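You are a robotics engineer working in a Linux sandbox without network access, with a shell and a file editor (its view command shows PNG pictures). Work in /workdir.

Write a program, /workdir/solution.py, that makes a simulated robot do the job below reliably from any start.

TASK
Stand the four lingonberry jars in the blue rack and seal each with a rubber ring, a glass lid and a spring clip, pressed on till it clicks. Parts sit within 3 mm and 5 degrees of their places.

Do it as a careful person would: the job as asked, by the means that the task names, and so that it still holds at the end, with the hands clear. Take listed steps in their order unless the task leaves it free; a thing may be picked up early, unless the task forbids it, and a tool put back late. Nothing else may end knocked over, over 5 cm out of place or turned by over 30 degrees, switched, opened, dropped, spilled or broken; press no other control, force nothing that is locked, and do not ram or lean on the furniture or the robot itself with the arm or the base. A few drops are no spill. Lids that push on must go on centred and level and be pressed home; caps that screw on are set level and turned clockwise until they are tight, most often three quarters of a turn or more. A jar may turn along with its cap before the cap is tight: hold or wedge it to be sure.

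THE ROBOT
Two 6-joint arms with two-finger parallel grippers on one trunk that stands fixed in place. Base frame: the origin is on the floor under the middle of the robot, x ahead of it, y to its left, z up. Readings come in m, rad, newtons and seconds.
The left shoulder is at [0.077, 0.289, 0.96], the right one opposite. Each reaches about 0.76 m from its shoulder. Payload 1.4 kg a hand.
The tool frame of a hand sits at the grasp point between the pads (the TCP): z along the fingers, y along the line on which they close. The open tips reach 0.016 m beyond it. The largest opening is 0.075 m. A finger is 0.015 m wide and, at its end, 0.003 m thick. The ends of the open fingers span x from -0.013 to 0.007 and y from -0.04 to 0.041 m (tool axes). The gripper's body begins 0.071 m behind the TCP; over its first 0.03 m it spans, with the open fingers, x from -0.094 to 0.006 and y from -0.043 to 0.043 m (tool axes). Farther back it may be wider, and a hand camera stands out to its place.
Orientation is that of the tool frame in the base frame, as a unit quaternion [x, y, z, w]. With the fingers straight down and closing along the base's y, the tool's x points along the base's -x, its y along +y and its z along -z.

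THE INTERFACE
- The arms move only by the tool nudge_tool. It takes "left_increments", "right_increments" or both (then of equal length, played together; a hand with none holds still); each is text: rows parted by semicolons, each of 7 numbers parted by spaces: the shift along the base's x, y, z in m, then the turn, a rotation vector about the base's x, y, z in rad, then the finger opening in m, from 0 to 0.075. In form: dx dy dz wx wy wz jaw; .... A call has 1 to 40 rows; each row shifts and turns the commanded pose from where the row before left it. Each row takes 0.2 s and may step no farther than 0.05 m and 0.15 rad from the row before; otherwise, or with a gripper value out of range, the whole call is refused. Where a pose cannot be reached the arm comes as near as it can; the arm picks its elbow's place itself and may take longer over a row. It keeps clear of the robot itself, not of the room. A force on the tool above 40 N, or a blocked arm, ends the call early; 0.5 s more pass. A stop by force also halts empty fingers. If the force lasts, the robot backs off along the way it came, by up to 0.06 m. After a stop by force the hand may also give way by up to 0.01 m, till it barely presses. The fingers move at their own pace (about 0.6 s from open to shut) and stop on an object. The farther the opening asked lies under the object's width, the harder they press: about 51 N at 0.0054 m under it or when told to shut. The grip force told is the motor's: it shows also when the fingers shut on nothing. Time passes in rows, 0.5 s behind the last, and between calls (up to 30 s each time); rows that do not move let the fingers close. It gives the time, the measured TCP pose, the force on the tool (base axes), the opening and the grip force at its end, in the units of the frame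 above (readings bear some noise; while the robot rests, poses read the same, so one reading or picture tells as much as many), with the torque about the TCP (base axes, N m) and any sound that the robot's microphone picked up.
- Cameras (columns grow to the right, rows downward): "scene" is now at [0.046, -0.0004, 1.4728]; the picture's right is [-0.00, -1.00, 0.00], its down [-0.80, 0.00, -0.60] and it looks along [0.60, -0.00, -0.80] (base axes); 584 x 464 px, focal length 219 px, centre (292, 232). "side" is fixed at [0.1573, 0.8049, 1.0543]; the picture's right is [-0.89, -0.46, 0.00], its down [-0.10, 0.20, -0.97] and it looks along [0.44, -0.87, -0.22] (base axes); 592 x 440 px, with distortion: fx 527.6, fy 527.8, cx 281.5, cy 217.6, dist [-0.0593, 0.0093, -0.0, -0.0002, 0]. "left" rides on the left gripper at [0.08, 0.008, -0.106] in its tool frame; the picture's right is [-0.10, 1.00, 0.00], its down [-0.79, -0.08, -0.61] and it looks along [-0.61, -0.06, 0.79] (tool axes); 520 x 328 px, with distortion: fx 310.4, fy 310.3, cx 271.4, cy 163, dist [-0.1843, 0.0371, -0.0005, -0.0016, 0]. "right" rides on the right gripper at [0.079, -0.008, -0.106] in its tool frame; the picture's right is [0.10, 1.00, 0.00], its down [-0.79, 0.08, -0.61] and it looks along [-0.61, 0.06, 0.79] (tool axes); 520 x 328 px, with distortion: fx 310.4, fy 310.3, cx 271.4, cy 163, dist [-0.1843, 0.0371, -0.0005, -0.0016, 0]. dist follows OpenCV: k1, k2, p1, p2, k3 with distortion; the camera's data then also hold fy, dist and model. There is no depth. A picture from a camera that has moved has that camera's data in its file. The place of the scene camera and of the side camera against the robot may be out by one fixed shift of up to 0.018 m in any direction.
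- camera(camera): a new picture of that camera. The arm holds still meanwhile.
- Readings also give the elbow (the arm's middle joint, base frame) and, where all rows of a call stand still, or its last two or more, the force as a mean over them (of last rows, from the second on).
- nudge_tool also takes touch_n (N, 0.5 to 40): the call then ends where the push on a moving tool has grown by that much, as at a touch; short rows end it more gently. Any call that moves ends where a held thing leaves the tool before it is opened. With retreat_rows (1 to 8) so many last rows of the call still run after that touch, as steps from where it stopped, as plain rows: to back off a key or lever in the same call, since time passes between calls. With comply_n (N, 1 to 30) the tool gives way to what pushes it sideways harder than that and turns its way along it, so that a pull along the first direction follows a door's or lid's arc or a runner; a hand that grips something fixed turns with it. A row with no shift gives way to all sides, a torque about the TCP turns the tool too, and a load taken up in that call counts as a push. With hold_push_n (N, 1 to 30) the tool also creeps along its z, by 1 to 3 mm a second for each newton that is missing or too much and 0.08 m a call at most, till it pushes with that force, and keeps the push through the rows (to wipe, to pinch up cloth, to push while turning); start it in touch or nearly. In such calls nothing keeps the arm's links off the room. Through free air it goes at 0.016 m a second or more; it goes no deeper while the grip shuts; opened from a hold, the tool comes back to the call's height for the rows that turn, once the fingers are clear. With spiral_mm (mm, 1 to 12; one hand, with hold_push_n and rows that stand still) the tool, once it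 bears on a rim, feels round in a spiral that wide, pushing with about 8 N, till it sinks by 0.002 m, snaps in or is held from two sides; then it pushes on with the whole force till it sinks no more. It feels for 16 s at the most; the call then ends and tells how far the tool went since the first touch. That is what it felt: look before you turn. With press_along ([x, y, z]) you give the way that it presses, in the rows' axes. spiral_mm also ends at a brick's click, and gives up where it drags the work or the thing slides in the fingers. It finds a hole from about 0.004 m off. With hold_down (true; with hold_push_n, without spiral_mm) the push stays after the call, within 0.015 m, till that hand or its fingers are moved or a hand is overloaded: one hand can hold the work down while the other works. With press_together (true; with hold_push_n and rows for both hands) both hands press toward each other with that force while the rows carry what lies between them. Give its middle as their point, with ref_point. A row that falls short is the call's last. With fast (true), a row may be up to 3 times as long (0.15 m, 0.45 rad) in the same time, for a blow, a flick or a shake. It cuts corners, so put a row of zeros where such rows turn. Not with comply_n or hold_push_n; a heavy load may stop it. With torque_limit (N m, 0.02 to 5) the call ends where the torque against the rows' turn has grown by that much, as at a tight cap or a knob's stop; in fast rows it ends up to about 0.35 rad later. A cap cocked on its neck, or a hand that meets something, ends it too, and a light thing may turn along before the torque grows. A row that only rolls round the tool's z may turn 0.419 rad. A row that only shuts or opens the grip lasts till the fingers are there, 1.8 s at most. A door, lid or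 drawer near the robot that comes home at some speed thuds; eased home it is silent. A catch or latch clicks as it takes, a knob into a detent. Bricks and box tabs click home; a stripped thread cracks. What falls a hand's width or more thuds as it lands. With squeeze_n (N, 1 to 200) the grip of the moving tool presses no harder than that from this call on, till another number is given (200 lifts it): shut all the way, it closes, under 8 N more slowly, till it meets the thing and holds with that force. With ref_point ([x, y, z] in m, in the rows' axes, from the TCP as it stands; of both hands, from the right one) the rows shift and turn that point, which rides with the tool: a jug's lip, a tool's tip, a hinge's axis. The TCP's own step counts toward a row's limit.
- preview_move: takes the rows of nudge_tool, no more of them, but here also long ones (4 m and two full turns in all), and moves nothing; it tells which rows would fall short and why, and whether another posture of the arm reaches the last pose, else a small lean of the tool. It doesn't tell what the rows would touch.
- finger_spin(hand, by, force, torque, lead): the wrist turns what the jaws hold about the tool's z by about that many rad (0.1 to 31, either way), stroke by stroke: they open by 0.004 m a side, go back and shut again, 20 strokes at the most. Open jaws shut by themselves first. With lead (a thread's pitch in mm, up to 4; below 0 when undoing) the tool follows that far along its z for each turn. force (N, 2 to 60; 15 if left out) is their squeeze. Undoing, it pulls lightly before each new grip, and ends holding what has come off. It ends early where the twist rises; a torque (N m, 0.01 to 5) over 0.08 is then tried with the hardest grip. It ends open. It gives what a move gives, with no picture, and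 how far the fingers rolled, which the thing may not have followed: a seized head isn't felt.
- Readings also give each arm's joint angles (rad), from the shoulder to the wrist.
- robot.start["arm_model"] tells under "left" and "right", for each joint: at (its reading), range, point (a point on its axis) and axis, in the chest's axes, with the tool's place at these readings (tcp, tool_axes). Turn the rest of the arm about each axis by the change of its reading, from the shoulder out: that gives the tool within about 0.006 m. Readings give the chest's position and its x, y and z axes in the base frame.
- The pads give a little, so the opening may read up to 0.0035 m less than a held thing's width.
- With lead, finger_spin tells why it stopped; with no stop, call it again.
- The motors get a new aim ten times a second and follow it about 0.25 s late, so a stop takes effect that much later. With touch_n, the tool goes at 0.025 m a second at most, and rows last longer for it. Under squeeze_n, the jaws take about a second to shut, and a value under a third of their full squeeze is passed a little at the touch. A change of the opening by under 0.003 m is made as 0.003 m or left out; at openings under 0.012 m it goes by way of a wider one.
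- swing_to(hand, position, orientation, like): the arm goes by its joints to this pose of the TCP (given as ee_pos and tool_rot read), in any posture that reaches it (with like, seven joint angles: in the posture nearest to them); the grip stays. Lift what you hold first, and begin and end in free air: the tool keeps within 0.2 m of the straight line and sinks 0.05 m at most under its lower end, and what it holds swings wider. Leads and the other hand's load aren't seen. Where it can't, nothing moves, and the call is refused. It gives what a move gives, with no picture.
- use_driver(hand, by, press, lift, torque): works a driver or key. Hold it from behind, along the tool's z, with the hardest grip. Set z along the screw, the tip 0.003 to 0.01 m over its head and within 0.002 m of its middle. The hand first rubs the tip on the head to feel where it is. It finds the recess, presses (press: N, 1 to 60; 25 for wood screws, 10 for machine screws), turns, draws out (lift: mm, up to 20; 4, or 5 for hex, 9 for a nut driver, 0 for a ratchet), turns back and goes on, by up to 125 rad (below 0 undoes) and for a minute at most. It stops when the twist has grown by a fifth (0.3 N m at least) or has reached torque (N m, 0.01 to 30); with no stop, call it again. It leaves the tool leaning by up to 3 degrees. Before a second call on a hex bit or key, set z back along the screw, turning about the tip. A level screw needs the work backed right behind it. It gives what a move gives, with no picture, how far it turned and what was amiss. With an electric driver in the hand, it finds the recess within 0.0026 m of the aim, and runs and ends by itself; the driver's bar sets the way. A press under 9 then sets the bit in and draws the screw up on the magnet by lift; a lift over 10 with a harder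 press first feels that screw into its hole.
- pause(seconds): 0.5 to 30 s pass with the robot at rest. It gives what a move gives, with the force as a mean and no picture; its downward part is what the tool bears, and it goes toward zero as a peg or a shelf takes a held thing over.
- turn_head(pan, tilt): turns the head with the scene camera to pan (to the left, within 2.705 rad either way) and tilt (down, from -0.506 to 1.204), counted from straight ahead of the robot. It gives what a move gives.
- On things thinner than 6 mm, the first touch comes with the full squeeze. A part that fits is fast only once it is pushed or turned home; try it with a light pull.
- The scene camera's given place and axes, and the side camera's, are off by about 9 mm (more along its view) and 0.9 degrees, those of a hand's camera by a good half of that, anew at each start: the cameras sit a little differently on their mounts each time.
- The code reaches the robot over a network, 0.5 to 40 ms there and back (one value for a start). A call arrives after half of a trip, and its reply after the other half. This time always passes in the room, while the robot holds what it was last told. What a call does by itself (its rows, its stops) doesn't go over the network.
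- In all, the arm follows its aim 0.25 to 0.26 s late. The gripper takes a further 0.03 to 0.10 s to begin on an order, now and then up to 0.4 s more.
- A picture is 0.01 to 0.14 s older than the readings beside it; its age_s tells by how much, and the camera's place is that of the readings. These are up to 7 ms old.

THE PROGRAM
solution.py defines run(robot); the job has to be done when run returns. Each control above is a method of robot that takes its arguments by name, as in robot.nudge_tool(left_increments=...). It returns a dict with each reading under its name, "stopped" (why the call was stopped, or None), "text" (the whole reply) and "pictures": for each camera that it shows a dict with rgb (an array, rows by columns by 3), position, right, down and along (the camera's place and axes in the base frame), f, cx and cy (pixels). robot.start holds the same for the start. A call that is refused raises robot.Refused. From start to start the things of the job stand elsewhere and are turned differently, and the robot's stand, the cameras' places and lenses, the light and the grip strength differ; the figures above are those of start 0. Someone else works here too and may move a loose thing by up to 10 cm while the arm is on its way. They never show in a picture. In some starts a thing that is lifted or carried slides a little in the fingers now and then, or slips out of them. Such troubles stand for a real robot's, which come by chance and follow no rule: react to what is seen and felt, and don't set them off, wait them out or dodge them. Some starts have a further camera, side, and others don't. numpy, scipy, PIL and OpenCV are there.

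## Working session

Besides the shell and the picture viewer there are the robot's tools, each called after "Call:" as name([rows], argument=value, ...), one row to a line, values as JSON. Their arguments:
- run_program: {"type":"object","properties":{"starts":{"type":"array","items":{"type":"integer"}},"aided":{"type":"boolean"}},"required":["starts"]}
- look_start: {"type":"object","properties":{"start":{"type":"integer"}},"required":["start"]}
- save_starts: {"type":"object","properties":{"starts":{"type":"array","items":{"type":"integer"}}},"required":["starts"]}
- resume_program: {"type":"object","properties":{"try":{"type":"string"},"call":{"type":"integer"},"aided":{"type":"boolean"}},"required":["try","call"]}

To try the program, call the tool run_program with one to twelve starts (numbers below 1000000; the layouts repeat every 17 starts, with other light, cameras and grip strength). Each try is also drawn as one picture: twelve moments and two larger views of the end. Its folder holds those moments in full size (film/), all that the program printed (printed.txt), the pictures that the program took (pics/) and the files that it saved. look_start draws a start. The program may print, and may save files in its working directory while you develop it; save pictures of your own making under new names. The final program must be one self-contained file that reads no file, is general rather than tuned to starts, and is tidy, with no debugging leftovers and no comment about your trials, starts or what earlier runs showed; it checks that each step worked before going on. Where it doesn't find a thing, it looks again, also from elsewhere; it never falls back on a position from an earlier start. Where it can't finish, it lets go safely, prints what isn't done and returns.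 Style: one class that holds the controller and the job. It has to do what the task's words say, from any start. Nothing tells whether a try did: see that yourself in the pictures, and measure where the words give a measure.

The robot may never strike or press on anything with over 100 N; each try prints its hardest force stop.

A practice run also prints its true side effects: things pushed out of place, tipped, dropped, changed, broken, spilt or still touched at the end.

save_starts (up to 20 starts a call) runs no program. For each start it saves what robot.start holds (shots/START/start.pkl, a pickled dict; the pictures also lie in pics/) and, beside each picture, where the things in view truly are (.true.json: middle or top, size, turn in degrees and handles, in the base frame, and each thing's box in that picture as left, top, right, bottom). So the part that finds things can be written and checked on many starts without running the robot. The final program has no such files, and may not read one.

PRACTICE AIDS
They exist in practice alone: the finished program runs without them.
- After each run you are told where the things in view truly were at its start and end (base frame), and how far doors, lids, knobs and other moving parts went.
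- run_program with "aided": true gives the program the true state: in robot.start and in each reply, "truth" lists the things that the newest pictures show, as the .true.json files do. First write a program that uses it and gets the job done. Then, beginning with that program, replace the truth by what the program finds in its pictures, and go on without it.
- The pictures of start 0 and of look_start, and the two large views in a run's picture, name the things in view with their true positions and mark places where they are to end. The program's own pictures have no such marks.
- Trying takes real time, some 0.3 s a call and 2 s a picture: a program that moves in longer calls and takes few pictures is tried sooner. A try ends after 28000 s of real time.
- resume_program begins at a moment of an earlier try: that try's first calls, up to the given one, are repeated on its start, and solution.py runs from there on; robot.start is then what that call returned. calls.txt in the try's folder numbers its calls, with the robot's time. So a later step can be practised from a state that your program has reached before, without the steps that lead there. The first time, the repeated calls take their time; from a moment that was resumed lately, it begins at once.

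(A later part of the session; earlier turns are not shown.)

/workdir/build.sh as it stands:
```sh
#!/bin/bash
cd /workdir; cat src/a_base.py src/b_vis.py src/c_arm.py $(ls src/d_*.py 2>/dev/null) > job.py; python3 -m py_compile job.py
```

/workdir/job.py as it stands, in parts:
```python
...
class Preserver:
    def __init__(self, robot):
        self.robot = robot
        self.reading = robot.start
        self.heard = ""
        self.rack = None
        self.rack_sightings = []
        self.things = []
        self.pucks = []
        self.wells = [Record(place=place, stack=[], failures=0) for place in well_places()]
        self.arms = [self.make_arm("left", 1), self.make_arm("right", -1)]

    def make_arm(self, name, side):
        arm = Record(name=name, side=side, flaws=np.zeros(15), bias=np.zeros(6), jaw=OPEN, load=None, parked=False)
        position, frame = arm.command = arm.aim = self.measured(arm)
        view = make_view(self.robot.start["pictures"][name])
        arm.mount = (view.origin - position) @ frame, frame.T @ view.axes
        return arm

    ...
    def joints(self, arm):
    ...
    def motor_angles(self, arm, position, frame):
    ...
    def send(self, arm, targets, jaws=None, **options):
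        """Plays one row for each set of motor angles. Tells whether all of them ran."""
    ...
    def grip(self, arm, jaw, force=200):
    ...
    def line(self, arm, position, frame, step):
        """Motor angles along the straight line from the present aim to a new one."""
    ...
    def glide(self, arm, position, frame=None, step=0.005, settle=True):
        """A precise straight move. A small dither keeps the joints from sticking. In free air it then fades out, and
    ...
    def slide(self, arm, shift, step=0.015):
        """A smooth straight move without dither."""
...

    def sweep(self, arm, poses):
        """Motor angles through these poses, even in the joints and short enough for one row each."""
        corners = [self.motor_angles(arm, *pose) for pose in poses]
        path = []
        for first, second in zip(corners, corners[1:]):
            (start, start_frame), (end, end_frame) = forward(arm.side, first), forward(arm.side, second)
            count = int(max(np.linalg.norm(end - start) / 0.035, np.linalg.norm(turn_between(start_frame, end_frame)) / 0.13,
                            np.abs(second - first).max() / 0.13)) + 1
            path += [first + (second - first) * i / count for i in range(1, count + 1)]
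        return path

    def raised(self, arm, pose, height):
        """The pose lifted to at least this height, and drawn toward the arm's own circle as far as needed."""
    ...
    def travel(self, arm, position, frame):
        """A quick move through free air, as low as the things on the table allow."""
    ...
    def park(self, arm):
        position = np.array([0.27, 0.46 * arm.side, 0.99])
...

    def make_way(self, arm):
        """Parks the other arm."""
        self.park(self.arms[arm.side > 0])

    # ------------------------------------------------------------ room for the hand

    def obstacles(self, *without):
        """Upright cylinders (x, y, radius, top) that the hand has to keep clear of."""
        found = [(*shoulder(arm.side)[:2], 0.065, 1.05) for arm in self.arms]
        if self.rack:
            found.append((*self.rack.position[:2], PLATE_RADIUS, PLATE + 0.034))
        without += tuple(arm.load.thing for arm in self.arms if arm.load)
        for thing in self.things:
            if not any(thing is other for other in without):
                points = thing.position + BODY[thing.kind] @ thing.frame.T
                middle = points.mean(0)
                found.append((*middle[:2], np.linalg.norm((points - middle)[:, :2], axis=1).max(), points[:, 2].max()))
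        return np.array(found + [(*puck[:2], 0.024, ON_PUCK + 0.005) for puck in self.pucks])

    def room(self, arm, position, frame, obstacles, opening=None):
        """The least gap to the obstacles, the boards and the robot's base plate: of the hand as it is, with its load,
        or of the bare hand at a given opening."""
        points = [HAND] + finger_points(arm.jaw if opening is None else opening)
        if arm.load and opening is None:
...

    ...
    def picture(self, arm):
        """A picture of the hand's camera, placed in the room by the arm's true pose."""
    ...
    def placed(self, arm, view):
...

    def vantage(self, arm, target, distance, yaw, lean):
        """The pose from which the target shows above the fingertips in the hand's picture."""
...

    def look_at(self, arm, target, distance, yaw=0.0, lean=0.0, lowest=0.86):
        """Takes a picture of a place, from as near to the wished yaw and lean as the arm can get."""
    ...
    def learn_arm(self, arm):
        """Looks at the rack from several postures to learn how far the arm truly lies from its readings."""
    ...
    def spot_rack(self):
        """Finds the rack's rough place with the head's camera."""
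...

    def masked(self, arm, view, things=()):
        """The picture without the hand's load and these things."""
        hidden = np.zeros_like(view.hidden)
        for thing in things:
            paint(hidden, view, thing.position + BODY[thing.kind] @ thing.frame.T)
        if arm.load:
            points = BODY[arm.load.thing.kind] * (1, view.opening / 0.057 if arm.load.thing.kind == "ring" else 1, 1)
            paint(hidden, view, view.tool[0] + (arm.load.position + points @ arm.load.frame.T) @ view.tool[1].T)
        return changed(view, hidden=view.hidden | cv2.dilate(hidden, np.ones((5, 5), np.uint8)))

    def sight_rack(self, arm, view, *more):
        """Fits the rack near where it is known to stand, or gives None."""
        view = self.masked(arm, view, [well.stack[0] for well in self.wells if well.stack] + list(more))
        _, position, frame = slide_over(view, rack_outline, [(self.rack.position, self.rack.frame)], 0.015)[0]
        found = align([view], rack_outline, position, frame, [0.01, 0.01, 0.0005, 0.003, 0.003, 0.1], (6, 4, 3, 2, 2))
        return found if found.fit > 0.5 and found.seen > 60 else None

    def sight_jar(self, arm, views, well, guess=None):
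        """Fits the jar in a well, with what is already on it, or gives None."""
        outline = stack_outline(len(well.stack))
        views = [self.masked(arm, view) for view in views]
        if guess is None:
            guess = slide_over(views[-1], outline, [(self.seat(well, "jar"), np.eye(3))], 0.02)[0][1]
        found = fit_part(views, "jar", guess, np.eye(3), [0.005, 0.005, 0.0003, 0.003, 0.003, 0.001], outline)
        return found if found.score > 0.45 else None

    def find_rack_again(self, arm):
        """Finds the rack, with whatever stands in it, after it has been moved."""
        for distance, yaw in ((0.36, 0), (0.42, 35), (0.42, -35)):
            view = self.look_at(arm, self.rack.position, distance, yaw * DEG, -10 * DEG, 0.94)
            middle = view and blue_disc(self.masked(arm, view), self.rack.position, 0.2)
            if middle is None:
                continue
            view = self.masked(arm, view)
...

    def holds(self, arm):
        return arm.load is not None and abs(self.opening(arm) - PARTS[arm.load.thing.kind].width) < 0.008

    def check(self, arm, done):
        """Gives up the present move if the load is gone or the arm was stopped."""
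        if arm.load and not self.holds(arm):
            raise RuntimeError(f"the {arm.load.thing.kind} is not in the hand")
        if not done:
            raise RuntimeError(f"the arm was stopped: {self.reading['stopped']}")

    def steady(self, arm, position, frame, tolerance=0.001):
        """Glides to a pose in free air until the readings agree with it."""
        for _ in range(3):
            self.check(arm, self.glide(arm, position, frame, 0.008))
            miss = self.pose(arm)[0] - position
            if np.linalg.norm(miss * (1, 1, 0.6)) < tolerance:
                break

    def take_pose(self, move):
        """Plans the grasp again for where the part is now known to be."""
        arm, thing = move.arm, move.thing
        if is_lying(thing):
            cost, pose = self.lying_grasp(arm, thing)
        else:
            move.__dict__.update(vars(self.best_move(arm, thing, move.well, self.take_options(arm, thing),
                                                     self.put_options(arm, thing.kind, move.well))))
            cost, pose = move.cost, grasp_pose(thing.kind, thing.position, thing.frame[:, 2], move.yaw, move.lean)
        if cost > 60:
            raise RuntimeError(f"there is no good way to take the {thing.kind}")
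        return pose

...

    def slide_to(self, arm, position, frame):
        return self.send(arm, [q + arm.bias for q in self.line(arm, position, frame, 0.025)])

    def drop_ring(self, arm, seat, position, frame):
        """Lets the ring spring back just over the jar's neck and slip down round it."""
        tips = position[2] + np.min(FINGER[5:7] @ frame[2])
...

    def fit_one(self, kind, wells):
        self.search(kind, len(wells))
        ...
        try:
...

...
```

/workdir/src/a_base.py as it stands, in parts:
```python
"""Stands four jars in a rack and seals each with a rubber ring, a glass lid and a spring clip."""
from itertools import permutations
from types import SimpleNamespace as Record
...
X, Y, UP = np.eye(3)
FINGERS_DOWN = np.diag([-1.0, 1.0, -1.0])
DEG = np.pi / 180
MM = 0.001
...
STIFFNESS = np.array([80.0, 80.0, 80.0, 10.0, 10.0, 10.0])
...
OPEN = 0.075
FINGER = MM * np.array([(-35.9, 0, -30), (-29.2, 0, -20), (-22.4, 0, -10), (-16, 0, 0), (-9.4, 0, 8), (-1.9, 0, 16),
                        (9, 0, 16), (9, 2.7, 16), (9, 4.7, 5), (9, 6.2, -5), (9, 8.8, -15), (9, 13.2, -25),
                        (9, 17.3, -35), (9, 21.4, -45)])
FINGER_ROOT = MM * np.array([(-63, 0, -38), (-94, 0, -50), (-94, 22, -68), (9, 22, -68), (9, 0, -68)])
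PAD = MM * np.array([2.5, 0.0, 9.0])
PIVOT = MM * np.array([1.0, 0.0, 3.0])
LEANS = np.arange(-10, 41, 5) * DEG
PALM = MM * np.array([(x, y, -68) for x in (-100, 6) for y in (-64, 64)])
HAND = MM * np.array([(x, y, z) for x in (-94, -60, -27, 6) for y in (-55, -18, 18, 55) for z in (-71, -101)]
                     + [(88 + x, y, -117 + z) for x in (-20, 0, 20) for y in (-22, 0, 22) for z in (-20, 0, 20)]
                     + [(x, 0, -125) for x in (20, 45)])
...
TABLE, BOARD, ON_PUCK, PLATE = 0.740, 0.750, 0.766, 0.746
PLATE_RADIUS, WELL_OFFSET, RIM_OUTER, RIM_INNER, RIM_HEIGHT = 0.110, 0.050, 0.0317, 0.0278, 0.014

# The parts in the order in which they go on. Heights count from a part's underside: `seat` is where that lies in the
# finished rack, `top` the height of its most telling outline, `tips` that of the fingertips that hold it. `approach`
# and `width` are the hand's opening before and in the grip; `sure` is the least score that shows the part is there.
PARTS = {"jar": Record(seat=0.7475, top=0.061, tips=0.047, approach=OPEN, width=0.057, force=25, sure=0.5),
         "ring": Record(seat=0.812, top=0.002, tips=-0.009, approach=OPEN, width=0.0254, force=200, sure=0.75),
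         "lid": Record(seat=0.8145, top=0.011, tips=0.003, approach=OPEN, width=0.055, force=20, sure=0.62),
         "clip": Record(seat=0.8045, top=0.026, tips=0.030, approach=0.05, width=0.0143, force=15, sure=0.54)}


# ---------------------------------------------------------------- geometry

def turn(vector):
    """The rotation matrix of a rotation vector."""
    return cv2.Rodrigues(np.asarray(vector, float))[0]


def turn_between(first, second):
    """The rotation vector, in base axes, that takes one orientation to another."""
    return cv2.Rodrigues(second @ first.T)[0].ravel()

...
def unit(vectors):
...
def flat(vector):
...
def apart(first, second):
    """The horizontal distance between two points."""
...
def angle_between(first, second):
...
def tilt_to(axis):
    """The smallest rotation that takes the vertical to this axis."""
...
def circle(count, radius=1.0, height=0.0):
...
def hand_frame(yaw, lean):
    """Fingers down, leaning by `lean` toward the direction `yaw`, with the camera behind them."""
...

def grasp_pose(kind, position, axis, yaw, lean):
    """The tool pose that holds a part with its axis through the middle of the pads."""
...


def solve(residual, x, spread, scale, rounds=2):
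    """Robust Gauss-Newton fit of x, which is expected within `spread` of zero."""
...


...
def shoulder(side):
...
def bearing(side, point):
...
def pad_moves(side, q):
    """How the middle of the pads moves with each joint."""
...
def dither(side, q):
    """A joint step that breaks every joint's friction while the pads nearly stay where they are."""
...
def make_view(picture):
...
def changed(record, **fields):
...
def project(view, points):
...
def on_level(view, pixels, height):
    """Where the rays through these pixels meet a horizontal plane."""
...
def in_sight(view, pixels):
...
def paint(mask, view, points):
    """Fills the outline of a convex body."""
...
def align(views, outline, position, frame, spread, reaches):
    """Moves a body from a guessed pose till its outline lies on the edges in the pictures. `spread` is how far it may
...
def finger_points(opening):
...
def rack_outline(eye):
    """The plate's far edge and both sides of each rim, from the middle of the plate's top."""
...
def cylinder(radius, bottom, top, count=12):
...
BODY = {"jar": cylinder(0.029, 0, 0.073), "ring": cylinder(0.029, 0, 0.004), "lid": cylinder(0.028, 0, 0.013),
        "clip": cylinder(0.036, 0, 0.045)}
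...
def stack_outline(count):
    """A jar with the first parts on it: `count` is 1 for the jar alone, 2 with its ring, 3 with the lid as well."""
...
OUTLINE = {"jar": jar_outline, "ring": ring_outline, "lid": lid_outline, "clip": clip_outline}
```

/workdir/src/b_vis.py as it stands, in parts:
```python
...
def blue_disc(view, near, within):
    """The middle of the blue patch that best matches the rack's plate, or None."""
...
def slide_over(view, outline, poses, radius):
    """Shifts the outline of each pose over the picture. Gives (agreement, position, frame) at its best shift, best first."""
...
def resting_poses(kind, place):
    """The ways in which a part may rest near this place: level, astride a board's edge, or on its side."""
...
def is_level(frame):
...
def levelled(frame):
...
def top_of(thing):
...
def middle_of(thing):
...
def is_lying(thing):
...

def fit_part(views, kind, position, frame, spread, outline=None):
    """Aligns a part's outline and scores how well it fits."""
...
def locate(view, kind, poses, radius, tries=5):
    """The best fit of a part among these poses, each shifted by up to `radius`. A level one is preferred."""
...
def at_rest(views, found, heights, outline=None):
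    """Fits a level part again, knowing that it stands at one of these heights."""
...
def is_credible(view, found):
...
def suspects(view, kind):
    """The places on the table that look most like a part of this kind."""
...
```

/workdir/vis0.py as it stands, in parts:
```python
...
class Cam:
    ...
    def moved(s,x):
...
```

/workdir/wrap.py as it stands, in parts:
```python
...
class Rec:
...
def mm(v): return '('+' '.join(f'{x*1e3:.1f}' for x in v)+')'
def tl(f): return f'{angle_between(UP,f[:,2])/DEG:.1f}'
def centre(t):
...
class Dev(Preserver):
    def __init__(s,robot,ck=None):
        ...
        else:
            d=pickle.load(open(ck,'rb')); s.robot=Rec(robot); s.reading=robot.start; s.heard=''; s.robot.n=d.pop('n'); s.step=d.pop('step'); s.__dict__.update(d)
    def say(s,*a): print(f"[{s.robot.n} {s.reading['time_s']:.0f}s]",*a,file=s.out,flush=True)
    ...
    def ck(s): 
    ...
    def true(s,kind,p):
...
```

View /workdir/v/a.png

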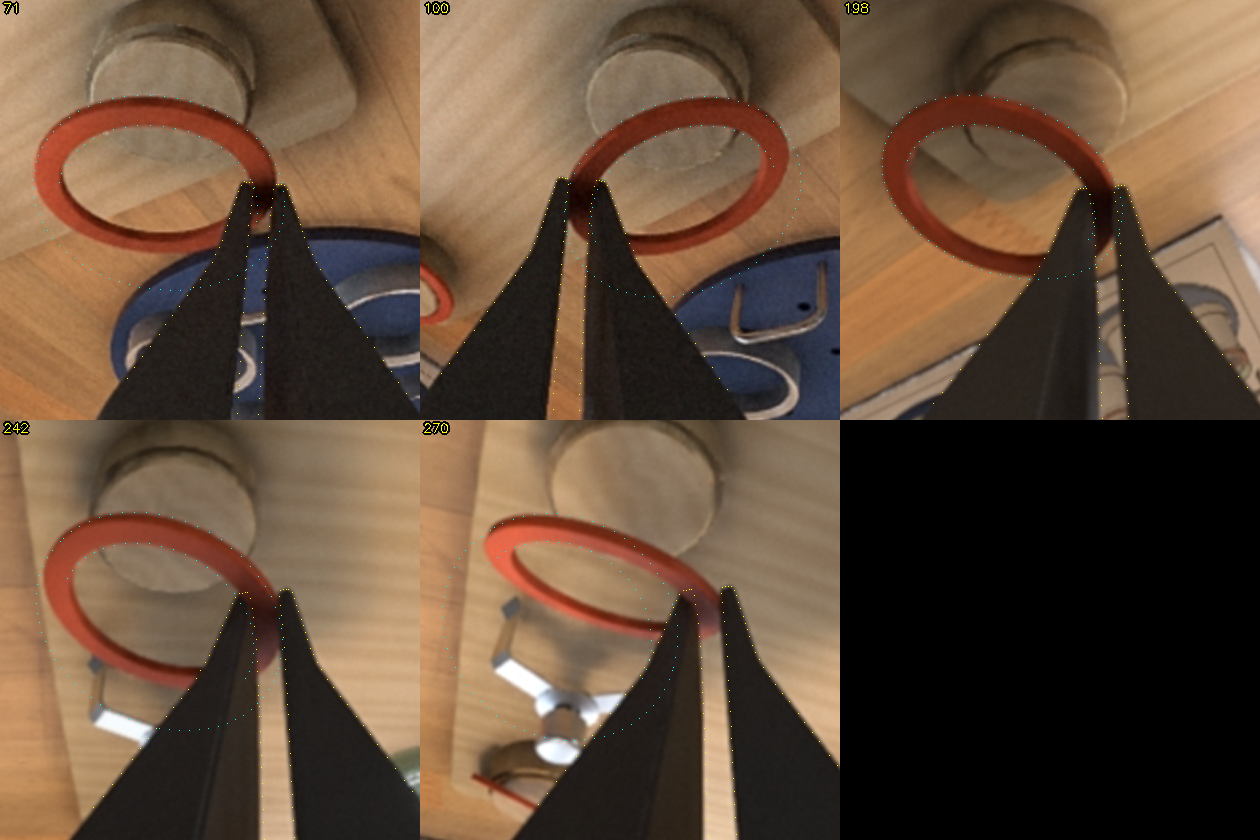

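```bash
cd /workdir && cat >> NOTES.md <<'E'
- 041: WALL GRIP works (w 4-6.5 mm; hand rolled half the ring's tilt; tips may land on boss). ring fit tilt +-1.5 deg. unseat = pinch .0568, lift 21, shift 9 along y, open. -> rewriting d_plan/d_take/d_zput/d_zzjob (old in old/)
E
mkdir -p old && cp src/*.py old/ && python3 - <<'E'
p='src/a_base.py'; s=open(p).read()
old=s[s.index('# The parts in the order'):s.index('# ---------------------------------------------------------------- geometry')]
new='''# The parts in the order in which they go on. Heights count from a part's underside: `seat` is where that lies in the
# finished rack, `top` the height of its most telling outline, `tips` that of the fingertips that hold it, and `hover`
# how far over its seat it is clear of what lies below. `approach` and `widths` are the hand's opening before and in the
# grip, `sides` where it is gripped (0: across its middle); `sure` is the least score that shows the part is there.
PARTS = {"jar": Record(seat=0.7475, top=0.061, tips=0.047, hover=0.028, approach=OPEN, widths=(0.049, 0.062),
                       sides=(0,), force=25, sure=0.5),
         "ring": Record(seat=0.812, top=0.002, tips=-0.005, hover=0.024, approach=0.018, widths=(0.002, 0.011),
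                        sides=(-1, 1), force=200, sure=0.62),
         "lid": Record(seat=0.8145, top=0.011, tips=0.003, hover=0.02, approach=OPEN, widths=(0.049, 0.059),
                       sides=(0,), force=20, sure=0.62),
         "clip": Record(seat=0.8045, top=0.026, tips=0.030, hover=0.036, approach=0.05, widths=(0.01, 0.018),
                        sides=(0,), force=15, sure=0.54)}
NECK_TOP = 0.8205

# A ring: the radius of its wall's middle, the opening that just pinches it, and how it hangs when it is off its seat.
WALL, RING_PINCH, HANG_SHIFT, HANG_SLOPE = 0.025, 0.0568, 0.009, 0.6


'''
s=s.replace(old,new)
old=s[s.index('def grasp_pose('):s.index('def solve(')]
new='''def grasp_pose(tips, position, axis, yaw, lean, side=0):
    """The tool pose that holds a part with its axis through the middle of the pads or, with a side, by its wall there.
    A wall that slopes across the fingers is met half way."""
    hand, pad = hand_frame(yaw, lean), PAD_END if side else PAD
    across = hand[:, 1]
    tilt = tilt_to(unit(axis - 0.5 * abs(side) * (axis @ across) * across))
    height = tips + np.max((pad - FINGER[5:7]) @ hand[2])
    return position + side * WALL * tilt_to(axis) @ across + tilt @ (UP * height - hand @ pad), tilt @ hand


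def tips_height(position, frame):
    return position[2] + np.min(FINGER[5:7] @ frame[2])


'''
s=s.replace(old,new)
s=s.replace('''PAD = MM * np.array([2.5, 0.0, 9.0])
PIVOT = MM * np.array([1.0, 0.0, 3.0])
''','''PAD, PAD_END, PIVOT = MM * np.array([(2.5, 0.0, 9.0), (4.0, 0.0, 13.0), (1.0, 0.0, 3.0)])
''')
open(p,'w').write(s)

p='src/b_vis.py'; s=open(p).read()
s=s.replace('''def fit_part(views''','''def is_on_peg(thing):
    return thing.kind == "ring" and abs(thing.position[2] - ON_PUCK) < 0.008


def is_stuck(thing):
    """Whether a ring sits on its peg so that no finger gets inside it."""
    return is_on_peg(thing) and (is_level(thing.frame) or thing.missed)


def points_of(thing):
    return thing.position + BODY[thing.kind] @ thing.frame.T


def fit_part(views''',1)
open(p,'w').write(s)

p='src/c_arm.py'; s=open(p).read()
old=s[s.index('    def obstacles(self'):s.index('    def room(self')]
new='''    def obstacles(self, *without):
        """Upright cylinders (x, y, radius, top) that the hand has to keep clear of, save these things and their pegs."""
        found = [(*shoulder(arm.side)[:2], 0.065, 1.05) for arm in self.arms]
        if self.rack and all(apart(thing.position, self.rack.position) > PLATE_RADIUS for thing in without):
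            found.append((*self.rack.position[:2], PLATE_RADIUS, PLATE + 0.034))
        found += [(*peg[:2], 0.024, ON_PUCK + 0.005) for peg in self.pegs
                  if not any(is_on_peg(thing) and apart(thing.position, peg) < 0.03 for thing in without)]
        without += tuple(arm.load.thing for arm in self.arms if arm.load)
        for thing in self.things:
            if not any(thing is other for other in without):
                points = points_of(thing)
                middle = points.mean(0)
                found.append((*middle[:2], np.linalg.norm((points - middle)[:, :2], axis=1).max(), points[:, 2].max()))
        return np.array(found)

'''
s=s.replace(old,new).replace('self.pucks = []','self.pegs = []')
s=s.replace('''        view = make_view(self.robot.start["pictures"][name])
''','''        view = arm.blank = make_view(self.robot.start["pictures"][name])
''')
s=s.replace("Record(place=place, stack=[], failures=0)","Record(place=place, stack=[])")
s=s.replace('''    def sweep(self''','''    def slide_to(self, arm, position, frame):
        """A quick straight move."""
        return self.send(arm, [q + arm.bias for q in self.line(arm, position, frame, 0.025)])

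    def sweep(self''',1)
s=s.replace('''    def vantage(self''','''    def masked(self, arm, view, things=()):
        """The picture without the hand's load and these things."""
        hidden = np.zeros_like(view.hidden)
        for thing in things:
            paint(hidden, view, points_of(thing))
        if arm.load:
            points = view.tool[0] + (arm.load.position + BODY[arm.load.thing.kind] @ arm.load.frame.T) @ view.tool[1].T
            paint(hidden, view, points)
        return changed(view, hidden=view.hidden | cv2.dilate(hidden, np.ones((5, 5), np.uint8)))

    def toward(self, arm, view, place):
        """The picture without the load and the things that stand between the camera and a place."""
        return self.masked(arm, view, [thing for thing in self.things if apart(thing.position, place) > 0.045
                                       and apart(thing.position, view.origin) < apart(place, view.origin)
                                       and not (arm.load and thing is arm.load.thing)])

    def look_near(self, arm, position, frame, points):
        """Takes a picture of some points from near a pose and turned like it, so that the arm's errors are the same."""
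        obstacles, options = self.obstacles(), []
        for shift in product((0, 0.04), (0, -0.04, 0.04, -0.075, 0.075), (-0.065, -0.1, -0.135), (0, 0.035)):
            look = self.raised(arm, (position + frame @ shift[:3] + UP * shift[3], frame), 0)
            if self.slack(arm, *look) > 0:
                view = self.placed(arm, changed(arm.blank, joints=self.motor_angles(arm, *look), opening=arm.jaw))
                view = self.toward(arm, view, points.mean(0))
                options.append((8 * np.linalg.norm(look[0] - position) - 2.5 * in_sight(view, project(view, points)).mean()
                                - 100 * min(self.room(arm, *look, obstacles), 0.022), look))
        if not options:
            raise RuntimeError("there is no place to look from")
        look = min(options, key=lambda option: option[0])[1]
        self.check(arm, self.travel(arm, *look) and self.glide(arm, *look))
        return self.picture(arm)

    def vantage(self''',1)
s=s.replace('''    # ------------------------------------------------------------ room for the hand
''','''    def holds(self, arm):
        if arm.load is None:
            return False
        narrowest, widest = PARTS[arm.load.thing.kind].widths
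        return narrowest < self.opening(arm) < widest

    def check(self, arm, done=True):
        """Gives up the present move if the load is gone or the arm was stopped."""
        if arm.load and not self.holds(arm):
            raise RuntimeError(f"the {arm.load.thing.kind} is not in the hand")
        if not done:
            raise RuntimeError(f"the arm was stopped: {self.reading['stopped'] or 'out of reach'}")

    def steady(self, arm, position, frame, tolerance=0.001):
        """Glides to a pose in free air until the readings agree with it."""
        for _ in range(3):
            self.check(arm, self.glide(arm, position, frame, 0.008))
            miss = self.pose(arm)[0] - position
            if np.linalg.norm(miss * (1, 1, 0.6)) < tolerance:
                break
        arm.free_bias = arm.bias

    def rise(self, arm, height):
        """Lifts the hand straight up, drawing it in where the arm would not reach."""
        self.check(arm, self.slide(arm, UP * 0.02, 0.012))
        position = self.raised(arm, arm.aim, arm.aim[0][2] + height - 0.02)[0]
        self.check(arm, self.slide(arm, position - arm.aim[0], 0.02))

    # ------------------------------------------------------------ room for the hand
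''',1)
s=s.replace("bias=np.zeros(6), jaw=OPEN, load=None, parked=False)","bias=np.zeros(6), free_bias=np.zeros(6), jaw=OPEN,\n                     load=None, parked=False)")
open(p,'w').write(s)
p='src/a_base.py'; s=open(p).read(); s=s.replace('from itertools import permutations','from itertools import permutations, product'); open(p,'w').write(s)
E
cat > src/d_find.py <<'E'

    # ------------------------------------------------------------ knowing where things are

    def loose(self, kind):
        return [thing for thing in self.things if thing.kind == kind and thing.well is None]

    def forget(self, thing):
        self.things = [other for other in self.things if other is not thing]

    def notice(self, view, kinds=("ring", "lid", "jar", "clip")):
        """Adds the loose parts that a picture shows to those already known."""
        for kind in kinds:
            for place in suspects(view, kind)[:8]:
                pixel = project(view, place)
                rivals = [thing for thing in self.things if thing.kind != kind and thing.score > PARTS[thing.kind].sure + 0.1]
                if apart(place, self.rack.position) < PLATE_RADIUS + 0.01 or any(
                        apart(on_level(view, pixel, top_of(thing)[2]), top_of(thing)) < 0.03 for thing in rivals):
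                    continue
                found = locate(view, kind, resting_poses(kind, place), 0.03 if kind == "jar" else 0.012, 4)
                if is_credible(view, found) and TABLE - 0.02 < found.position[2] < TABLE + 0.045:
                    self.remember(found)

    def remember(self, found):
        """Of two sightings in one place, the surer one stands."""
        def margin(thing):
            return thing.score - PARTS[thing.kind].sure

        same = [thing for thing in self.things if thing.well is None
                and apart(top_of(thing), top_of(found)) < (0.045 if thing.kind == found.kind else 0.025)]
        if all(margin(found) > margin(thing) for thing in same):
            for thing in same:
                self.forget(thing)
            self.things.append(changed(found, well=None, tried=[], missed=False))
            self.update(self.things[-1], found)

    def update(self, thing, found):
        thing.position, thing.frame, thing.score = found.position, found.frame, found.score
        if is_on_peg(thing) and is_level(thing.frame):
            self.pegs = [peg for peg in self.pegs if apart(peg, thing.position) > 0.05] + [thing.position]

    def sight_again(self, arm, view, thing, radius):
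        """Fits a loose part near where it is known to be. Tells whether it is there."""
        view = self.toward(arm, view, thing.position)
        found = locate(view, thing.kind, [(thing.position, thing.frame)] + resting_poses(thing.kind, middle_of(thing)), radius)
        if is_credible(view, found):
            self.update(thing, at_rest([view], found, (TABLE, BOARD, ON_PUCK) if thing.kind == "ring" else (TABLE, BOARD)))
        return is_credible(view, found)

    def survey(self, arm, spots, distance=0.36):
        for spot in spots:
            view = self.look_at(arm, np.array([max(spot[0], 0.26), spot[1], PLATE]), distance, 0, -15 * DEG, 0.9)
            if view:
                self.notice(view)

    def survey_side(self, arm, round_):
        """Looks over one side of the table; each round does so from other places."""
        spots = (((-0.08, 0.33), (0.03, 0.38), (0.14, 0.3)),
                 ((-0.1, 0.2), (0.08, 0.2), (0.16, 0.42), (0.0, 0.5), (-0.13, 0.45)),
                 ((-0.16, 0.3), (-0.03, 0.28), (0.08, 0.33), (0.2, 0.33), (0.08, 0.52), (-0.14, 0.05), (0.14, 0.05)))[round_]
        self.survey(arm, [self.rack.position[:2] + (x, y * arm.side) for x, y in spots], 0.36 - 0.03 * round_)

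    def search(self, kind, count, rounds):
        """Looks round until this many loose parts of a kind are known. The side with fewer of them comes first."""
        for round_ in rounds:
            for arm in sorted(self.arms, key=lambda arm: sum((thing.position[1] - self.rack.position[1]) * arm.side > 0
                                                             for thing in self.things if thing.kind == kind)):
                if len(self.loose(kind)) < count:
                    self.survey_side(arm, round_)

    def seat(self, well, kind):
        return flat(self.rack.position + self.rack.frame @ well.place) + UP * PARTS[kind].seat

    def move_rack(self, position, frame):
        """Takes the rack, and what stands in it, to be at this pose."""
        self.rack.position, self.rack.frame = flat(position) + UP * PLATE, levelled(frame)
        for well in self.wells:
            for thing in well.stack:
                thing.position = self.seat(well, thing.kind)

    def sight_rack(self, arm, view, *more):
        """Fits the rack near where it is known to stand, or gives None."""
        view = self.masked(arm, view, [thing for well in self.wells for thing in well.stack] + list(more))
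        _, position, frame = slide_over(view, rack_outline, [(self.rack.position, self.rack.frame)], 0.015)[0]
        found = align([view], rack_outline, position, frame, [0.01, 0.01, 0.0005, 0.003, 0.003, 0.1], (6, 4, 3, 2, 2))
        return found if found.fit > 0.5 and found.seen > 60 else None

    def sight_jar(self, arm, view, well):
        """Fits the jar in a well, with what is already on it, or gives None."""
        outline, seat = stack_outline(len(well.stack)), self.seat(well, "jar")
        view = self.toward(arm, view, seat)
        guess = slide_over(view, outline, [(seat, np.eye(3))], 0.02)[0][1]
        found = fit_part([view], "jar", guess, np.eye(3), [0.005, 0.005, 0.001, 0.003, 0.003, 0.001], outline)
        return found if found.score > 0.45 else None

    def find_rack_again(self):
        """Finds the rack, with whatever stands in it, after it has been moved. A free hand does the looking."""
        def outline(eye):
            return rack_outline(eye) + [(points + place, *rest) for well in self.wells if well.stack
                                        for place in [well.place + UP * (PARTS["jar"].seat - PLATE)]
                                        for points, *rest in stack_outline(len(well.stack))(eye - place)]

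        arm = min(self.arms, key=lambda arm: 2 * bool(arm.load) + arm.parked)
        for distance, yaw in ((0.36, 0), (0.42, 35), (0.42, -35)):
            view = self.look_at(arm, self.rack.position, distance, yaw * DEG, -10 * DEG, 0.94)
            middle = view and blue_disc(view, self.rack.position, 0.2)
            if middle is None:
                continue
            middle = align([view], plate_outline, middle, np.eye(3), [0.02, 0.02] + [0.001] * 4, (16, 10, 6, 4)).position
            poses = [(middle, self.rack.frame @ turn(UP * yaw)) for yaw in np.arange(-44, 45, 2) * DEG]
            self.move_rack(*slide_over(view, outline, poses, 0.01)[0][1:])
            found = self.sight_rack(arm, view)
            if found:
                self.move_rack(found.position, found.frame)
                return True
        return False
E
cat > src/d_plan.py <<'E'

    # ------------------------------------------------------------ planning

    def pose_cost(self, arm, position, frame, obstacles, opening):
        """How awkward a tool pose is: near the arm's limits, near other things, or near the card behind the rack."""
        slack = min(self.slack(arm, position, frame), self.slack(arm, position + UP * 0.025, frame))
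        if slack < 0:
            return np.inf
        cramp = max(0.02 - self.room(arm, position, frame, obstacles, opening), 0)
        tips = position + np.vstack([points[5:8] for points in finger_points(opening)]) @ frame.T
        body = position + HAND @ frame.T
        behind = np.max(body[:, 0] - 0.2 * (body[:, 2] - TABLE)) - max(self.rack.position[0] + 0.14, position[0] + 0.03)
        return (max(1 - slack / 0.2, 0) ** 2 + (cramp / 0.01) ** 2 + 100 * max(cramp - 0.018, 0) / 0.01
                + (max(TABLE - 0.004 - tips[:, 2].min(), 0) / 0.002) ** 2 + (max(behind, 0) / 0.03) ** 2)

    def best_yaw(self, arm, place, pose_at, obstacles, opening, dislike=lambda yaw: 0):
        """The least cost of the pose `pose_at(yaw)` near this place, and its yaw."""
        best = (np.inf, 0.0)
        if apart(place, shoulder(arm.side)) < 0.72:
            for offset in sorted(np.arange(-120, 121, 15) * DEG, key=abs):
                yaw = bearing(arm.side, place) + offset
                cost = 0.5 * offset ** 2 + dislike(yaw)
                if cost < best[0]:
                    best = min(best, (cost + self.pose_cost(arm, *pose_at(yaw), obstacles, opening), yaw))
        return best

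    def take_pose(self, thing, yaw, lean, side):
        """The grasp on a part. A ring that is stuck on its peg is taken as it will hang once it has been loosened."""
        position, axis = thing.position, thing.frame[:, 2]
        if is_stuck(thing):
            low = -side * across(yaw)
            position, axis = position + low * HANG_SHIFT, unit(UP + low * HANG_SLOPE)
        return grasp_pose(PARTS[thing.kind].tips, position, axis, yaw, lean, side)

    def take_options(self, arm, thing):
        """For each way to hold a part, the cost and the yaw of the best grasp. Yaws already tried cost more."""
        if is_lying(thing):
            return [(self.lying_grasp(arm, thing)[0], 0.0)] * len(LEANS)

        def dislike(yaw, side):
            cost = sum(max(np.cos(2 * (yaw - old)), 0) for old in thing.tried)
            if side and not is_level(thing.frame) and not is_stuck(thing):
                below_top = 1 + side * across(yaw) @ unit(flat(thing.frame[:, 2]))
                cost += 8 * below_top ** 2 + 100 * (below_top > 0.55)
            return cost

        obstacles = self.obstacles(thing, *self.beneath(thing))
        return [self.best_yaw(arm, thing.position, lambda yaw: self.take_pose(thing, yaw, lean, side), obstacles,
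                              PARTS[thing.kind].approach, lambda yaw: dislike(yaw, side))
                for side, lean in product(PARTS[thing.kind].sides, LEANS)]

    def beneath(self, thing):
        return [other for well in self.wells for other in well.stack if apart(other.position, thing.position) < 0.03]

    def put_options(self, arm, kind, well):
        part, seat, obstacles = PARTS[kind], self.seat(well, kind), self.obstacles(*well.stack)
        return [self.best_yaw(arm, seat, lambda yaw: grasp_pose(part.tips, seat, UP, yaw, lean, side), obstacles, part.approach)
                for side, lean in product(part.sides, LEANS)]

    def best_move(self, arm, thing, well, takes, puts):
        moves = [Record(arm=arm, thing=thing, well=well, yaw=take[1], lean=lean, side=side,
                        cost=min(take[0] + put[0] + ((lean - 8 * DEG) / (20 * DEG)) ** 2, 1e4))
                 for take, put, (side, lean) in zip(takes, puts, product(PARTS[thing.kind].sides, LEANS))]
        return min(moves, key=lambda move: move.cost)

    def next_move(self, kind, wells):
        """Shares the loose parts of a kind out among these wells, and gives the move that should come first."""
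        things = sorted(self.loose(kind), key=lambda thing: 0.05 * len(thing.tried) - thing.score)[:len(wells)]
        puts = [[self.put_options(arm, kind, well) for arm in self.arms] for well in wells]
        moves = []
        for thing in things:
            takes = [self.take_options(arm, thing) for arm in self.arms]
            moves.append([min((self.best_move(arm, thing, well, *options) for arm, *options in zip(self.arms, takes, put)),
                              key=lambda move: move.cost) for well, put in zip(wells, puts)])
        shares = [[row[i] for row, i in zip(moves, order)] for order in permutations(range(len(wells)), len(things))]
        share = [move for move in min(shares, key=lambda share: sum(move.cost for move in share)) if move.cost < AWKWARD]
        return min(share, default=None, key=lambda move: 2 * move.arm.parked + 0.3 * move.cost + 0.4 * len(move.thing.tried)
                   - 3 * (apart(move.thing.position, move.arm.aim[0]) < 0.09)
                   - 8 * apart(self.seat(move.well, kind), shoulder(move.arm.side)))

    def lying_grasp(self, arm, jar):
        """The cost and the pose of the best grasp across the flange of a jar that lies on its side."""
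        axis, obstacles, best = jar.frame[:, 2], self.obstacles(jar), (np.inf, None)
        options = [((lean / (25 * DEG)) ** 2 + (roll / (15 * DEG)) ** 2 + (skew / (8 * DEG)) ** 2,
                    turn(axis * roll) @ hand_frame(np.arctan2(axis[1], axis[0]) + way + skew, lean))
                   for way in (0, np.pi) for skew in np.array([-16, -8, 0, 8, 16]) * DEG
                   for lean in np.arange(-30, 46, 7.5) * DEG for roll in np.arange(-30, 31, 6) * DEG]
        for cost, frame in sorted(options, key=lambda option: option[0]):
            if cost < best[0]:
                pose = top_of(jar) - frame @ PIVOT, frame
                best = min(best, (cost + self.pose_cost(arm, *pose, obstacles, OPEN), pose), key=lambda option: option[0])
        return best

    def pinch_pose(self, arms, place, tips, along, obstacles):
        """The best arm and pose for a pinch across something round, as nearly as may be along this direction."""
        options = []
        for arm, lean in product(arms, LEANS):
            cost, yaw = self.best_yaw(arm, place, lambda yaw: grasp_pose(tips, place, UP, yaw, lean), obstacles, OPEN,
                                      lambda yaw: 8 * (1 - (across(yaw) @ along) ** 2))
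            options.append((cost + (lean / (20 * DEG)) ** 2 + arm.parked, arm, *grasp_pose(tips, place, UP, yaw, lean)))
        cost, arm, position, frame = min(options, key=lambda option: option[0])
        if cost > AWKWARD:
            raise RuntimeError("there is no good way to pinch the ring")
        return arm, position, frame

    def put_pose(self, arm, seat, yaw):
        """The tool pose that holds the load level on this seat."""
        frame = turn(UP * yaw) @ FINGERS_DOWN @ tilt_to(-arm.load.frame[:, 2]).T
        return seat - frame @ arm.load.position, frame

    def put_yaw(self, arm, seat, obstacles):
        kind = arm.load.thing.kind
        cost, yaw = self.best_yaw(arm, seat, lambda yaw: self.put_pose(arm, seat, yaw), obstacles, PARTS[kind].approach)
        if cost > AWKWARD:
            raise RuntimeError(f"the {kind} can't be brought there as it lies in the hand")
        return yaw
E
cat > src/d_take.py <<'E'

    # ------------------------------------------------------------ taking a part

    def plan_again(self, move):
        """Plans the grasp for where the part is now known to be, and gives its pose."""
        arm, thing = move.arm, move.thing
        if is_lying(thing):
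            cost, pose = self.lying_grasp(arm, thing)
        else:
            best = self.best_move(arm, thing, move.well, self.take_options(arm, thing), self.put_options(arm, thing.kind, move.well))
            move.yaw, move.lean, move.side = best.yaw, best.lean, best.side
            cost, pose = best.cost, self.take_pose(thing, move.yaw, move.lean, move.side)
        if cost > AWKWARD:
            raise RuntimeError(f"there is no good way to take the {thing.kind}")
        return pose

    def look_over(self, arm, thing, pose):
        """Looks at a loose part from just over a grasp or, failing that, from above. Forgets it if it isn't there."""
        arm.jaw = OPEN
        if not is_lying(thing) and self.sight_again(arm, self.look_near(arm, *pose, points_of(thing)), thing, 0.02):
            return
        view = self.look_at(arm, middle_of(thing), 0.25, 0, -10 * DEG)
        if not view or not self.sight_again(arm, view, thing, 0.025):
            self.forget(thing)
            self.survey(arm, [thing.position], 0.38)
            raise RuntimeError(f"the {thing.kind} is not where it was")

    def close_look(self, move):
        """Looks at the part until the picture and the planned grasp agree. Gives the grasp's pose."""
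        thing, pose = move.thing, self.plan_again(move)
        for _ in range(3):
            self.look_over(move.arm, thing, pose)
            earlier, pose = pose, self.plan_again(move)
            if np.linalg.norm(pose[0] - earlier[0]) < 0.02 and np.linalg.norm(turn_between(earlier[1], pose[1])) < 22 * DEG:
                break
        return pose

    def reach_in(self, arm, position, frame, opening, depth=0.03):
        """Brings the fingers round something, along their own length."""
        arm.jaw = opening
        over = position - frame[:, 2] * depth
        if np.linalg.norm(turn_between(arm.aim[1], frame)) > 5 * DEG or apart(arm.aim[0], over) > 0.03:
            self.check(arm, self.travel(arm, *self.raised(arm, (over - frame[:, 2] * 0.015, frame), 0)))
        self.steady(arm, over, frame, 0.002)
        self.check(arm, self.glide(arm, position, settle=False))

    def pinch_lightly(self, arm):
        """Closes the fingers on a ring till they press with a few newtons."""
        opening = RING_PINCH
        for _ in range(4):
            self.grip(arm, opening + 0.0035)
            self.grip(arm, opening)
            force = self.reading[arm.name + "_grasp_force"]
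            if 0.7 < force < 6.5:
                break
            if force < 30:
                opening += 0.0002 * np.sign(force - 3)

    def loosen(self, move):
        """Lifts a ring off its seat and leaves it hanging aslant on the peg, so that a finger gets inside it.
        The ring is rigid round the peg and soft above it, and only a light pinch gets it from one to the other."""
        arm, ring = move.arm, move.thing
        low = -move.side * across(move.yaw)
        along = low if is_level(ring.frame) else unit(np.cross(UP, ring.frame[:, 2]))
        _, position, frame = self.pinch_pose([arm], flat(ring.position) + UP * ON_PUCK, -0.012, along, self.obstacles(ring))
        self.look_over(arm, ring, (position + UP * 0.012, frame))
        _, position, frame = self.pinch_pose([arm], flat(ring.position) + UP * ON_PUCK, -0.012, frame[:, 1], self.obstacles(ring))
        self.reach_in(arm, position, frame, OPEN, 0.024)
        self.pinch_lightly(arm)
        self.slide(arm, UP * 0.012, 0.0021)
        self.slide(arm, UP * (position[2] + 0.021 - arm.aim[0][2]), 0.003)
        self.slide(arm, frame[:, 1] * np.sign(frame[:, 1] @ low) * HANG_SHIFT, 0.0031)
        self.grip(arm, OPEN)
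        self.slide(arm, UP * 0.015)
        ring.missed = False
        ring.tried, ring.loosened = [], ring.loosened + 1
        self.look_over(arm, ring, (position + UP * 0.012, frame))

    def take(self, move):
        arm, thing, part = move.arm, move.thing, PARTS[move.thing.kind]
        position, frame = self.close_look(move)
        if is_stuck(thing):
            raise RuntimeError("the ring has slipped back onto its seat")
        thing.tried.append(move.yaw)
        thing.missed = True
        self.reach_in(arm, position, frame, part.approach, 0.02 if move.side else 0.03)
        position, frame = self.pose(arm)
        offset = (thing.position - position) @ frame
        self.grip(arm, 0, 5 if is_lying(thing) else part.force)
        arm.load = Record(thing=thing, position=offset * (1, abs(move.side), 1), frame=frame.T @ thing.frame)
        self.check(arm)
        if thing.kind == "clip":
            self.grip(arm, 0)
        self.rise(arm, 0.085 if is_lying(thing) else 0.05)
        if is_lying(thing):
            self.swing_upright(arm, move.lean)
        self.see_load(arm, self.picture(arm))
        thing.missed = False

    def see_load(self, arm, view, pitches=(-10 * DEG, 0, 10 * DEG)):
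        """Finds how the load lies in the hand. It stays between the pads, but may have slid and turned there."""
        load, kind = arm.load, arm.load.thing.kind
        self.check(arm)
        tool, tool_frame = view.tool
        rolls, spread = ((-12 * DEG, 0, 12 * DEG), [0.004, 0.003, 0.004, 0.1, 0.1, 0.05]) if kind == "ring" else (
            (0,), [0.004, 0.001, 0.004, 0.02, 0.1, 0.05])
        turns = [turn(Y * pitch) @ turn(X * roll) for pitch, roll in product(pitches, rolls)]
        poses = [(tool + tool_frame @ (PAD + each @ (load.position - PAD)) - UP * drop, tool_frame @ each @ load.frame)
                 for each, drop in product(turns, (0, 0.005, 0.01))]
        in_hand = changed(view, origin=arm.mount[0], axes=arm.mount[1])
        options = [fit_part([in_hand], kind, (position - tool) @ tool_frame, tool_frame.T @ frame, spread)
                   for _, position, frame in slide_over(view, OUTLINE[kind], poses, 0.008)[:4]]
        options.append(fit_part([in_hand], kind, load.position, load.frame, spread))
        found = max(options, key=lambda found: found.score + 0.03 * (found is options[-1]))
        if found.score > 0.6 * PARTS[kind].sure:
            load.position, load.frame = found.position, found.frame
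        return found

    def swing_upright(self, arm, lean):
        """A jar that is held lightly by its flange hangs some way off upright, where friction stops it. Turning the hand
        on beyond that sets how it hangs in the hand; then a firm grip keeps it so."""
        self.see_load(arm, self.picture(arm), np.arange(-110, 111, 8) * DEG)
        position, frame = self.pose(arm)
        axis = frame @ arm.load.frame[:, 2]
        lag = abs(np.arcsin(axis @ unit(np.cross(frame[:, 1], UP))))
        held_at = np.arctan2(-arm.load.frame[0, 2], -arm.load.frame[2, 2])
        wound = lean - lag * np.sign(held_at - lean)
        outward = unit(flat(position - shoulder(arm.side)))
        position = shoulder(arm.side) + outward * 0.4
        yaw = bearing(arm.side, position)
        options = [(flat(position) + UP * 0.91, hand_frame(yaw, wound + (lean - wound) * share)) for share in np.arange(0, 1, 0.1)]
        self.check(arm, self.travel(arm, *next(pose for pose in options if self.slack(arm, *pose) > 0)))
        self.grip(arm, 0, PARTS["jar"].force)
        self.see_load(arm, self.picture(arm), np.arange(-70, 71, 7) * DEG)
E
cat > src/d_zput.py <<'E'

    # ------------------------------------------------------------ putting a part in its place

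    def aim_at_well(self, arm, well, yaw):
        """Looks at the well from near the pose that puts the load there. Gives the seat as seen from there, or None."""
        kind = arm.load.thing.kind
        seat = self.seat(well, kind)
        position, frame = self.put_pose(arm, seat, yaw)
        if kind == "jar":
            rims = np.vstack([self.seat(each, kind) + circle(8, RIM_OUTER, 0.01) for each in self.wells + [well] if not each.stack])
            view = self.look_near(arm, position + UP * 0.03, hand_frame(yaw, min(angle_between(-UP, frame[:, 2]), 10 * DEG)), rims)
            self.see_load(arm, view)
            rack = self.sight_rack(arm, view)
            if rack:
                self.move_rack(rack.position, rack.frame)
            return rack and rack.position + rack.frame @ well.place + UP * (PARTS["jar"].seat - PLATE)
        view = self.look_near(arm, position, frame, flat(seat) + cylinder(0.029, 0.805, 0.825))
        self.see_load(arm, view)
        jar = self.sight_jar(arm, view, well)
        return jar and jar.position + UP * (PARTS[kind].seat - PARTS["jar"].seat)

    def put(self, arm, well):
        """Sets the load on its seat, lets go, and gives the hand's last pose there."""
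        thing = arm.load.thing
        kind, hover = thing.kind, PARTS[thing.kind].hover
        for _ in range(3):
            self.make_way(arm)
            yaw = self.put_yaw(arm, self.seat(well, kind), self.obstacles(*well.stack))
            seat = self.aim_at_well(arm, well, yaw)
            if seat is not None:
                break
            self.find_rack_again()
        else:
            raise RuntimeError(f"the place for the {kind} can't be seen")
        position, frame = self.put_pose(arm, seat, yaw)
        self.check(arm, self.travel(arm, *self.raised(arm, (position, frame), position[2] + hover + 0.015)))
        self.steady(arm, position + UP * hover, frame, 0.002)
        self.see_load(arm, self.picture(arm))
        position, frame = self.put_pose(arm, seat, yaw)
        if kind == "ring":
            over_neck = max(NECK_TOP - PARTS[kind].seat + seat[2] - min(tips_height(position, frame), seat[2]), 0)
            self.steady(arm, position + UP * (over_neck + 0.002), frame, 0.0007)
        else:
            self.steady(arm, position + UP * (hover - 0.008), frame)
            self.check(arm, self.glide(arm, position - UP * (0.01 if kind == "jar" else 0.004), step=0.004, settle=False))
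        thing.clicked = kind == "clip" and self.press(arm)
        thing.position, thing.frame = seat, levelled(self.pose(arm)[1] @ arm.load.frame)
        self.let_go(arm, PARTS[kind].approach)
        return position, frame

    def press(self, arm):
        """Pushes straight down, harder and harder, until the clip clicks."""
        self.heard = ""
        for force in range(6, 46, 4):
            q = self.joints(arm)
            goal, shake = q + arm.bias - force * pad_moves(arm.side, q)[:, 2] / STIFFNESS, dither(arm.side, q)
            if not self.send(arm, [goal + shake, goal - shake, goal]) or "snap" in self.heard:
                break
        self.send(arm, [self.joints(arm) + arm.bias])
        arm.aim = self.pose(arm)
        return "snap" in self.heard

    def let_go(self, arm, opening):
        """Opens the hand and draws it back."""
        arm.load = None
        self.grip(arm, opening)
        arm.aim, arm.bias = self.pose(arm), arm.free_bias
        back = unit(UP - arm.aim[1][:, 2])
        self.slide(arm, self.raised(arm, (arm.aim[0] + back * 0.03, arm.aim[1]), 0)[0] - arm.aim[0], 0.012)
        arm.jaw = OPEN

    def put_back(self, arm):
        """Sets the load down where it came from."""
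        thing = arm.load.thing
        place = flat(middle_of(thing)) + UP * (TABLE if is_lying(thing) else thing.position[2])
        position, frame = self.put_pose(arm, place, self.put_yaw(arm, place, self.obstacles(thing, *self.beneath(thing))))
        self.check(arm, self.travel(arm, *self.raised(arm, (position, frame), position[2] + 0.04)))
        self.steady(arm, position + UP * 0.025, frame, 0.003)
        self.glide(arm, position - UP * 0.006, step=0.004, settle=False)
        thing.position, thing.frame = place, levelled(self.pose(arm)[1] @ arm.load.frame)
        self.let_go(arm, PARTS[thing.kind].approach)

    def centre_ring(self, well, ring):
        """A ring that has come down on the jar's neck drops round it when it is pinched together with the flange."""
        place = self.seat(well, "ring")
        arm, position, frame = self.pinch_pose(self.arms, place, -0.007, unit(flat(ring.frame[:, 2])), self.obstacles(ring, *well.stack))
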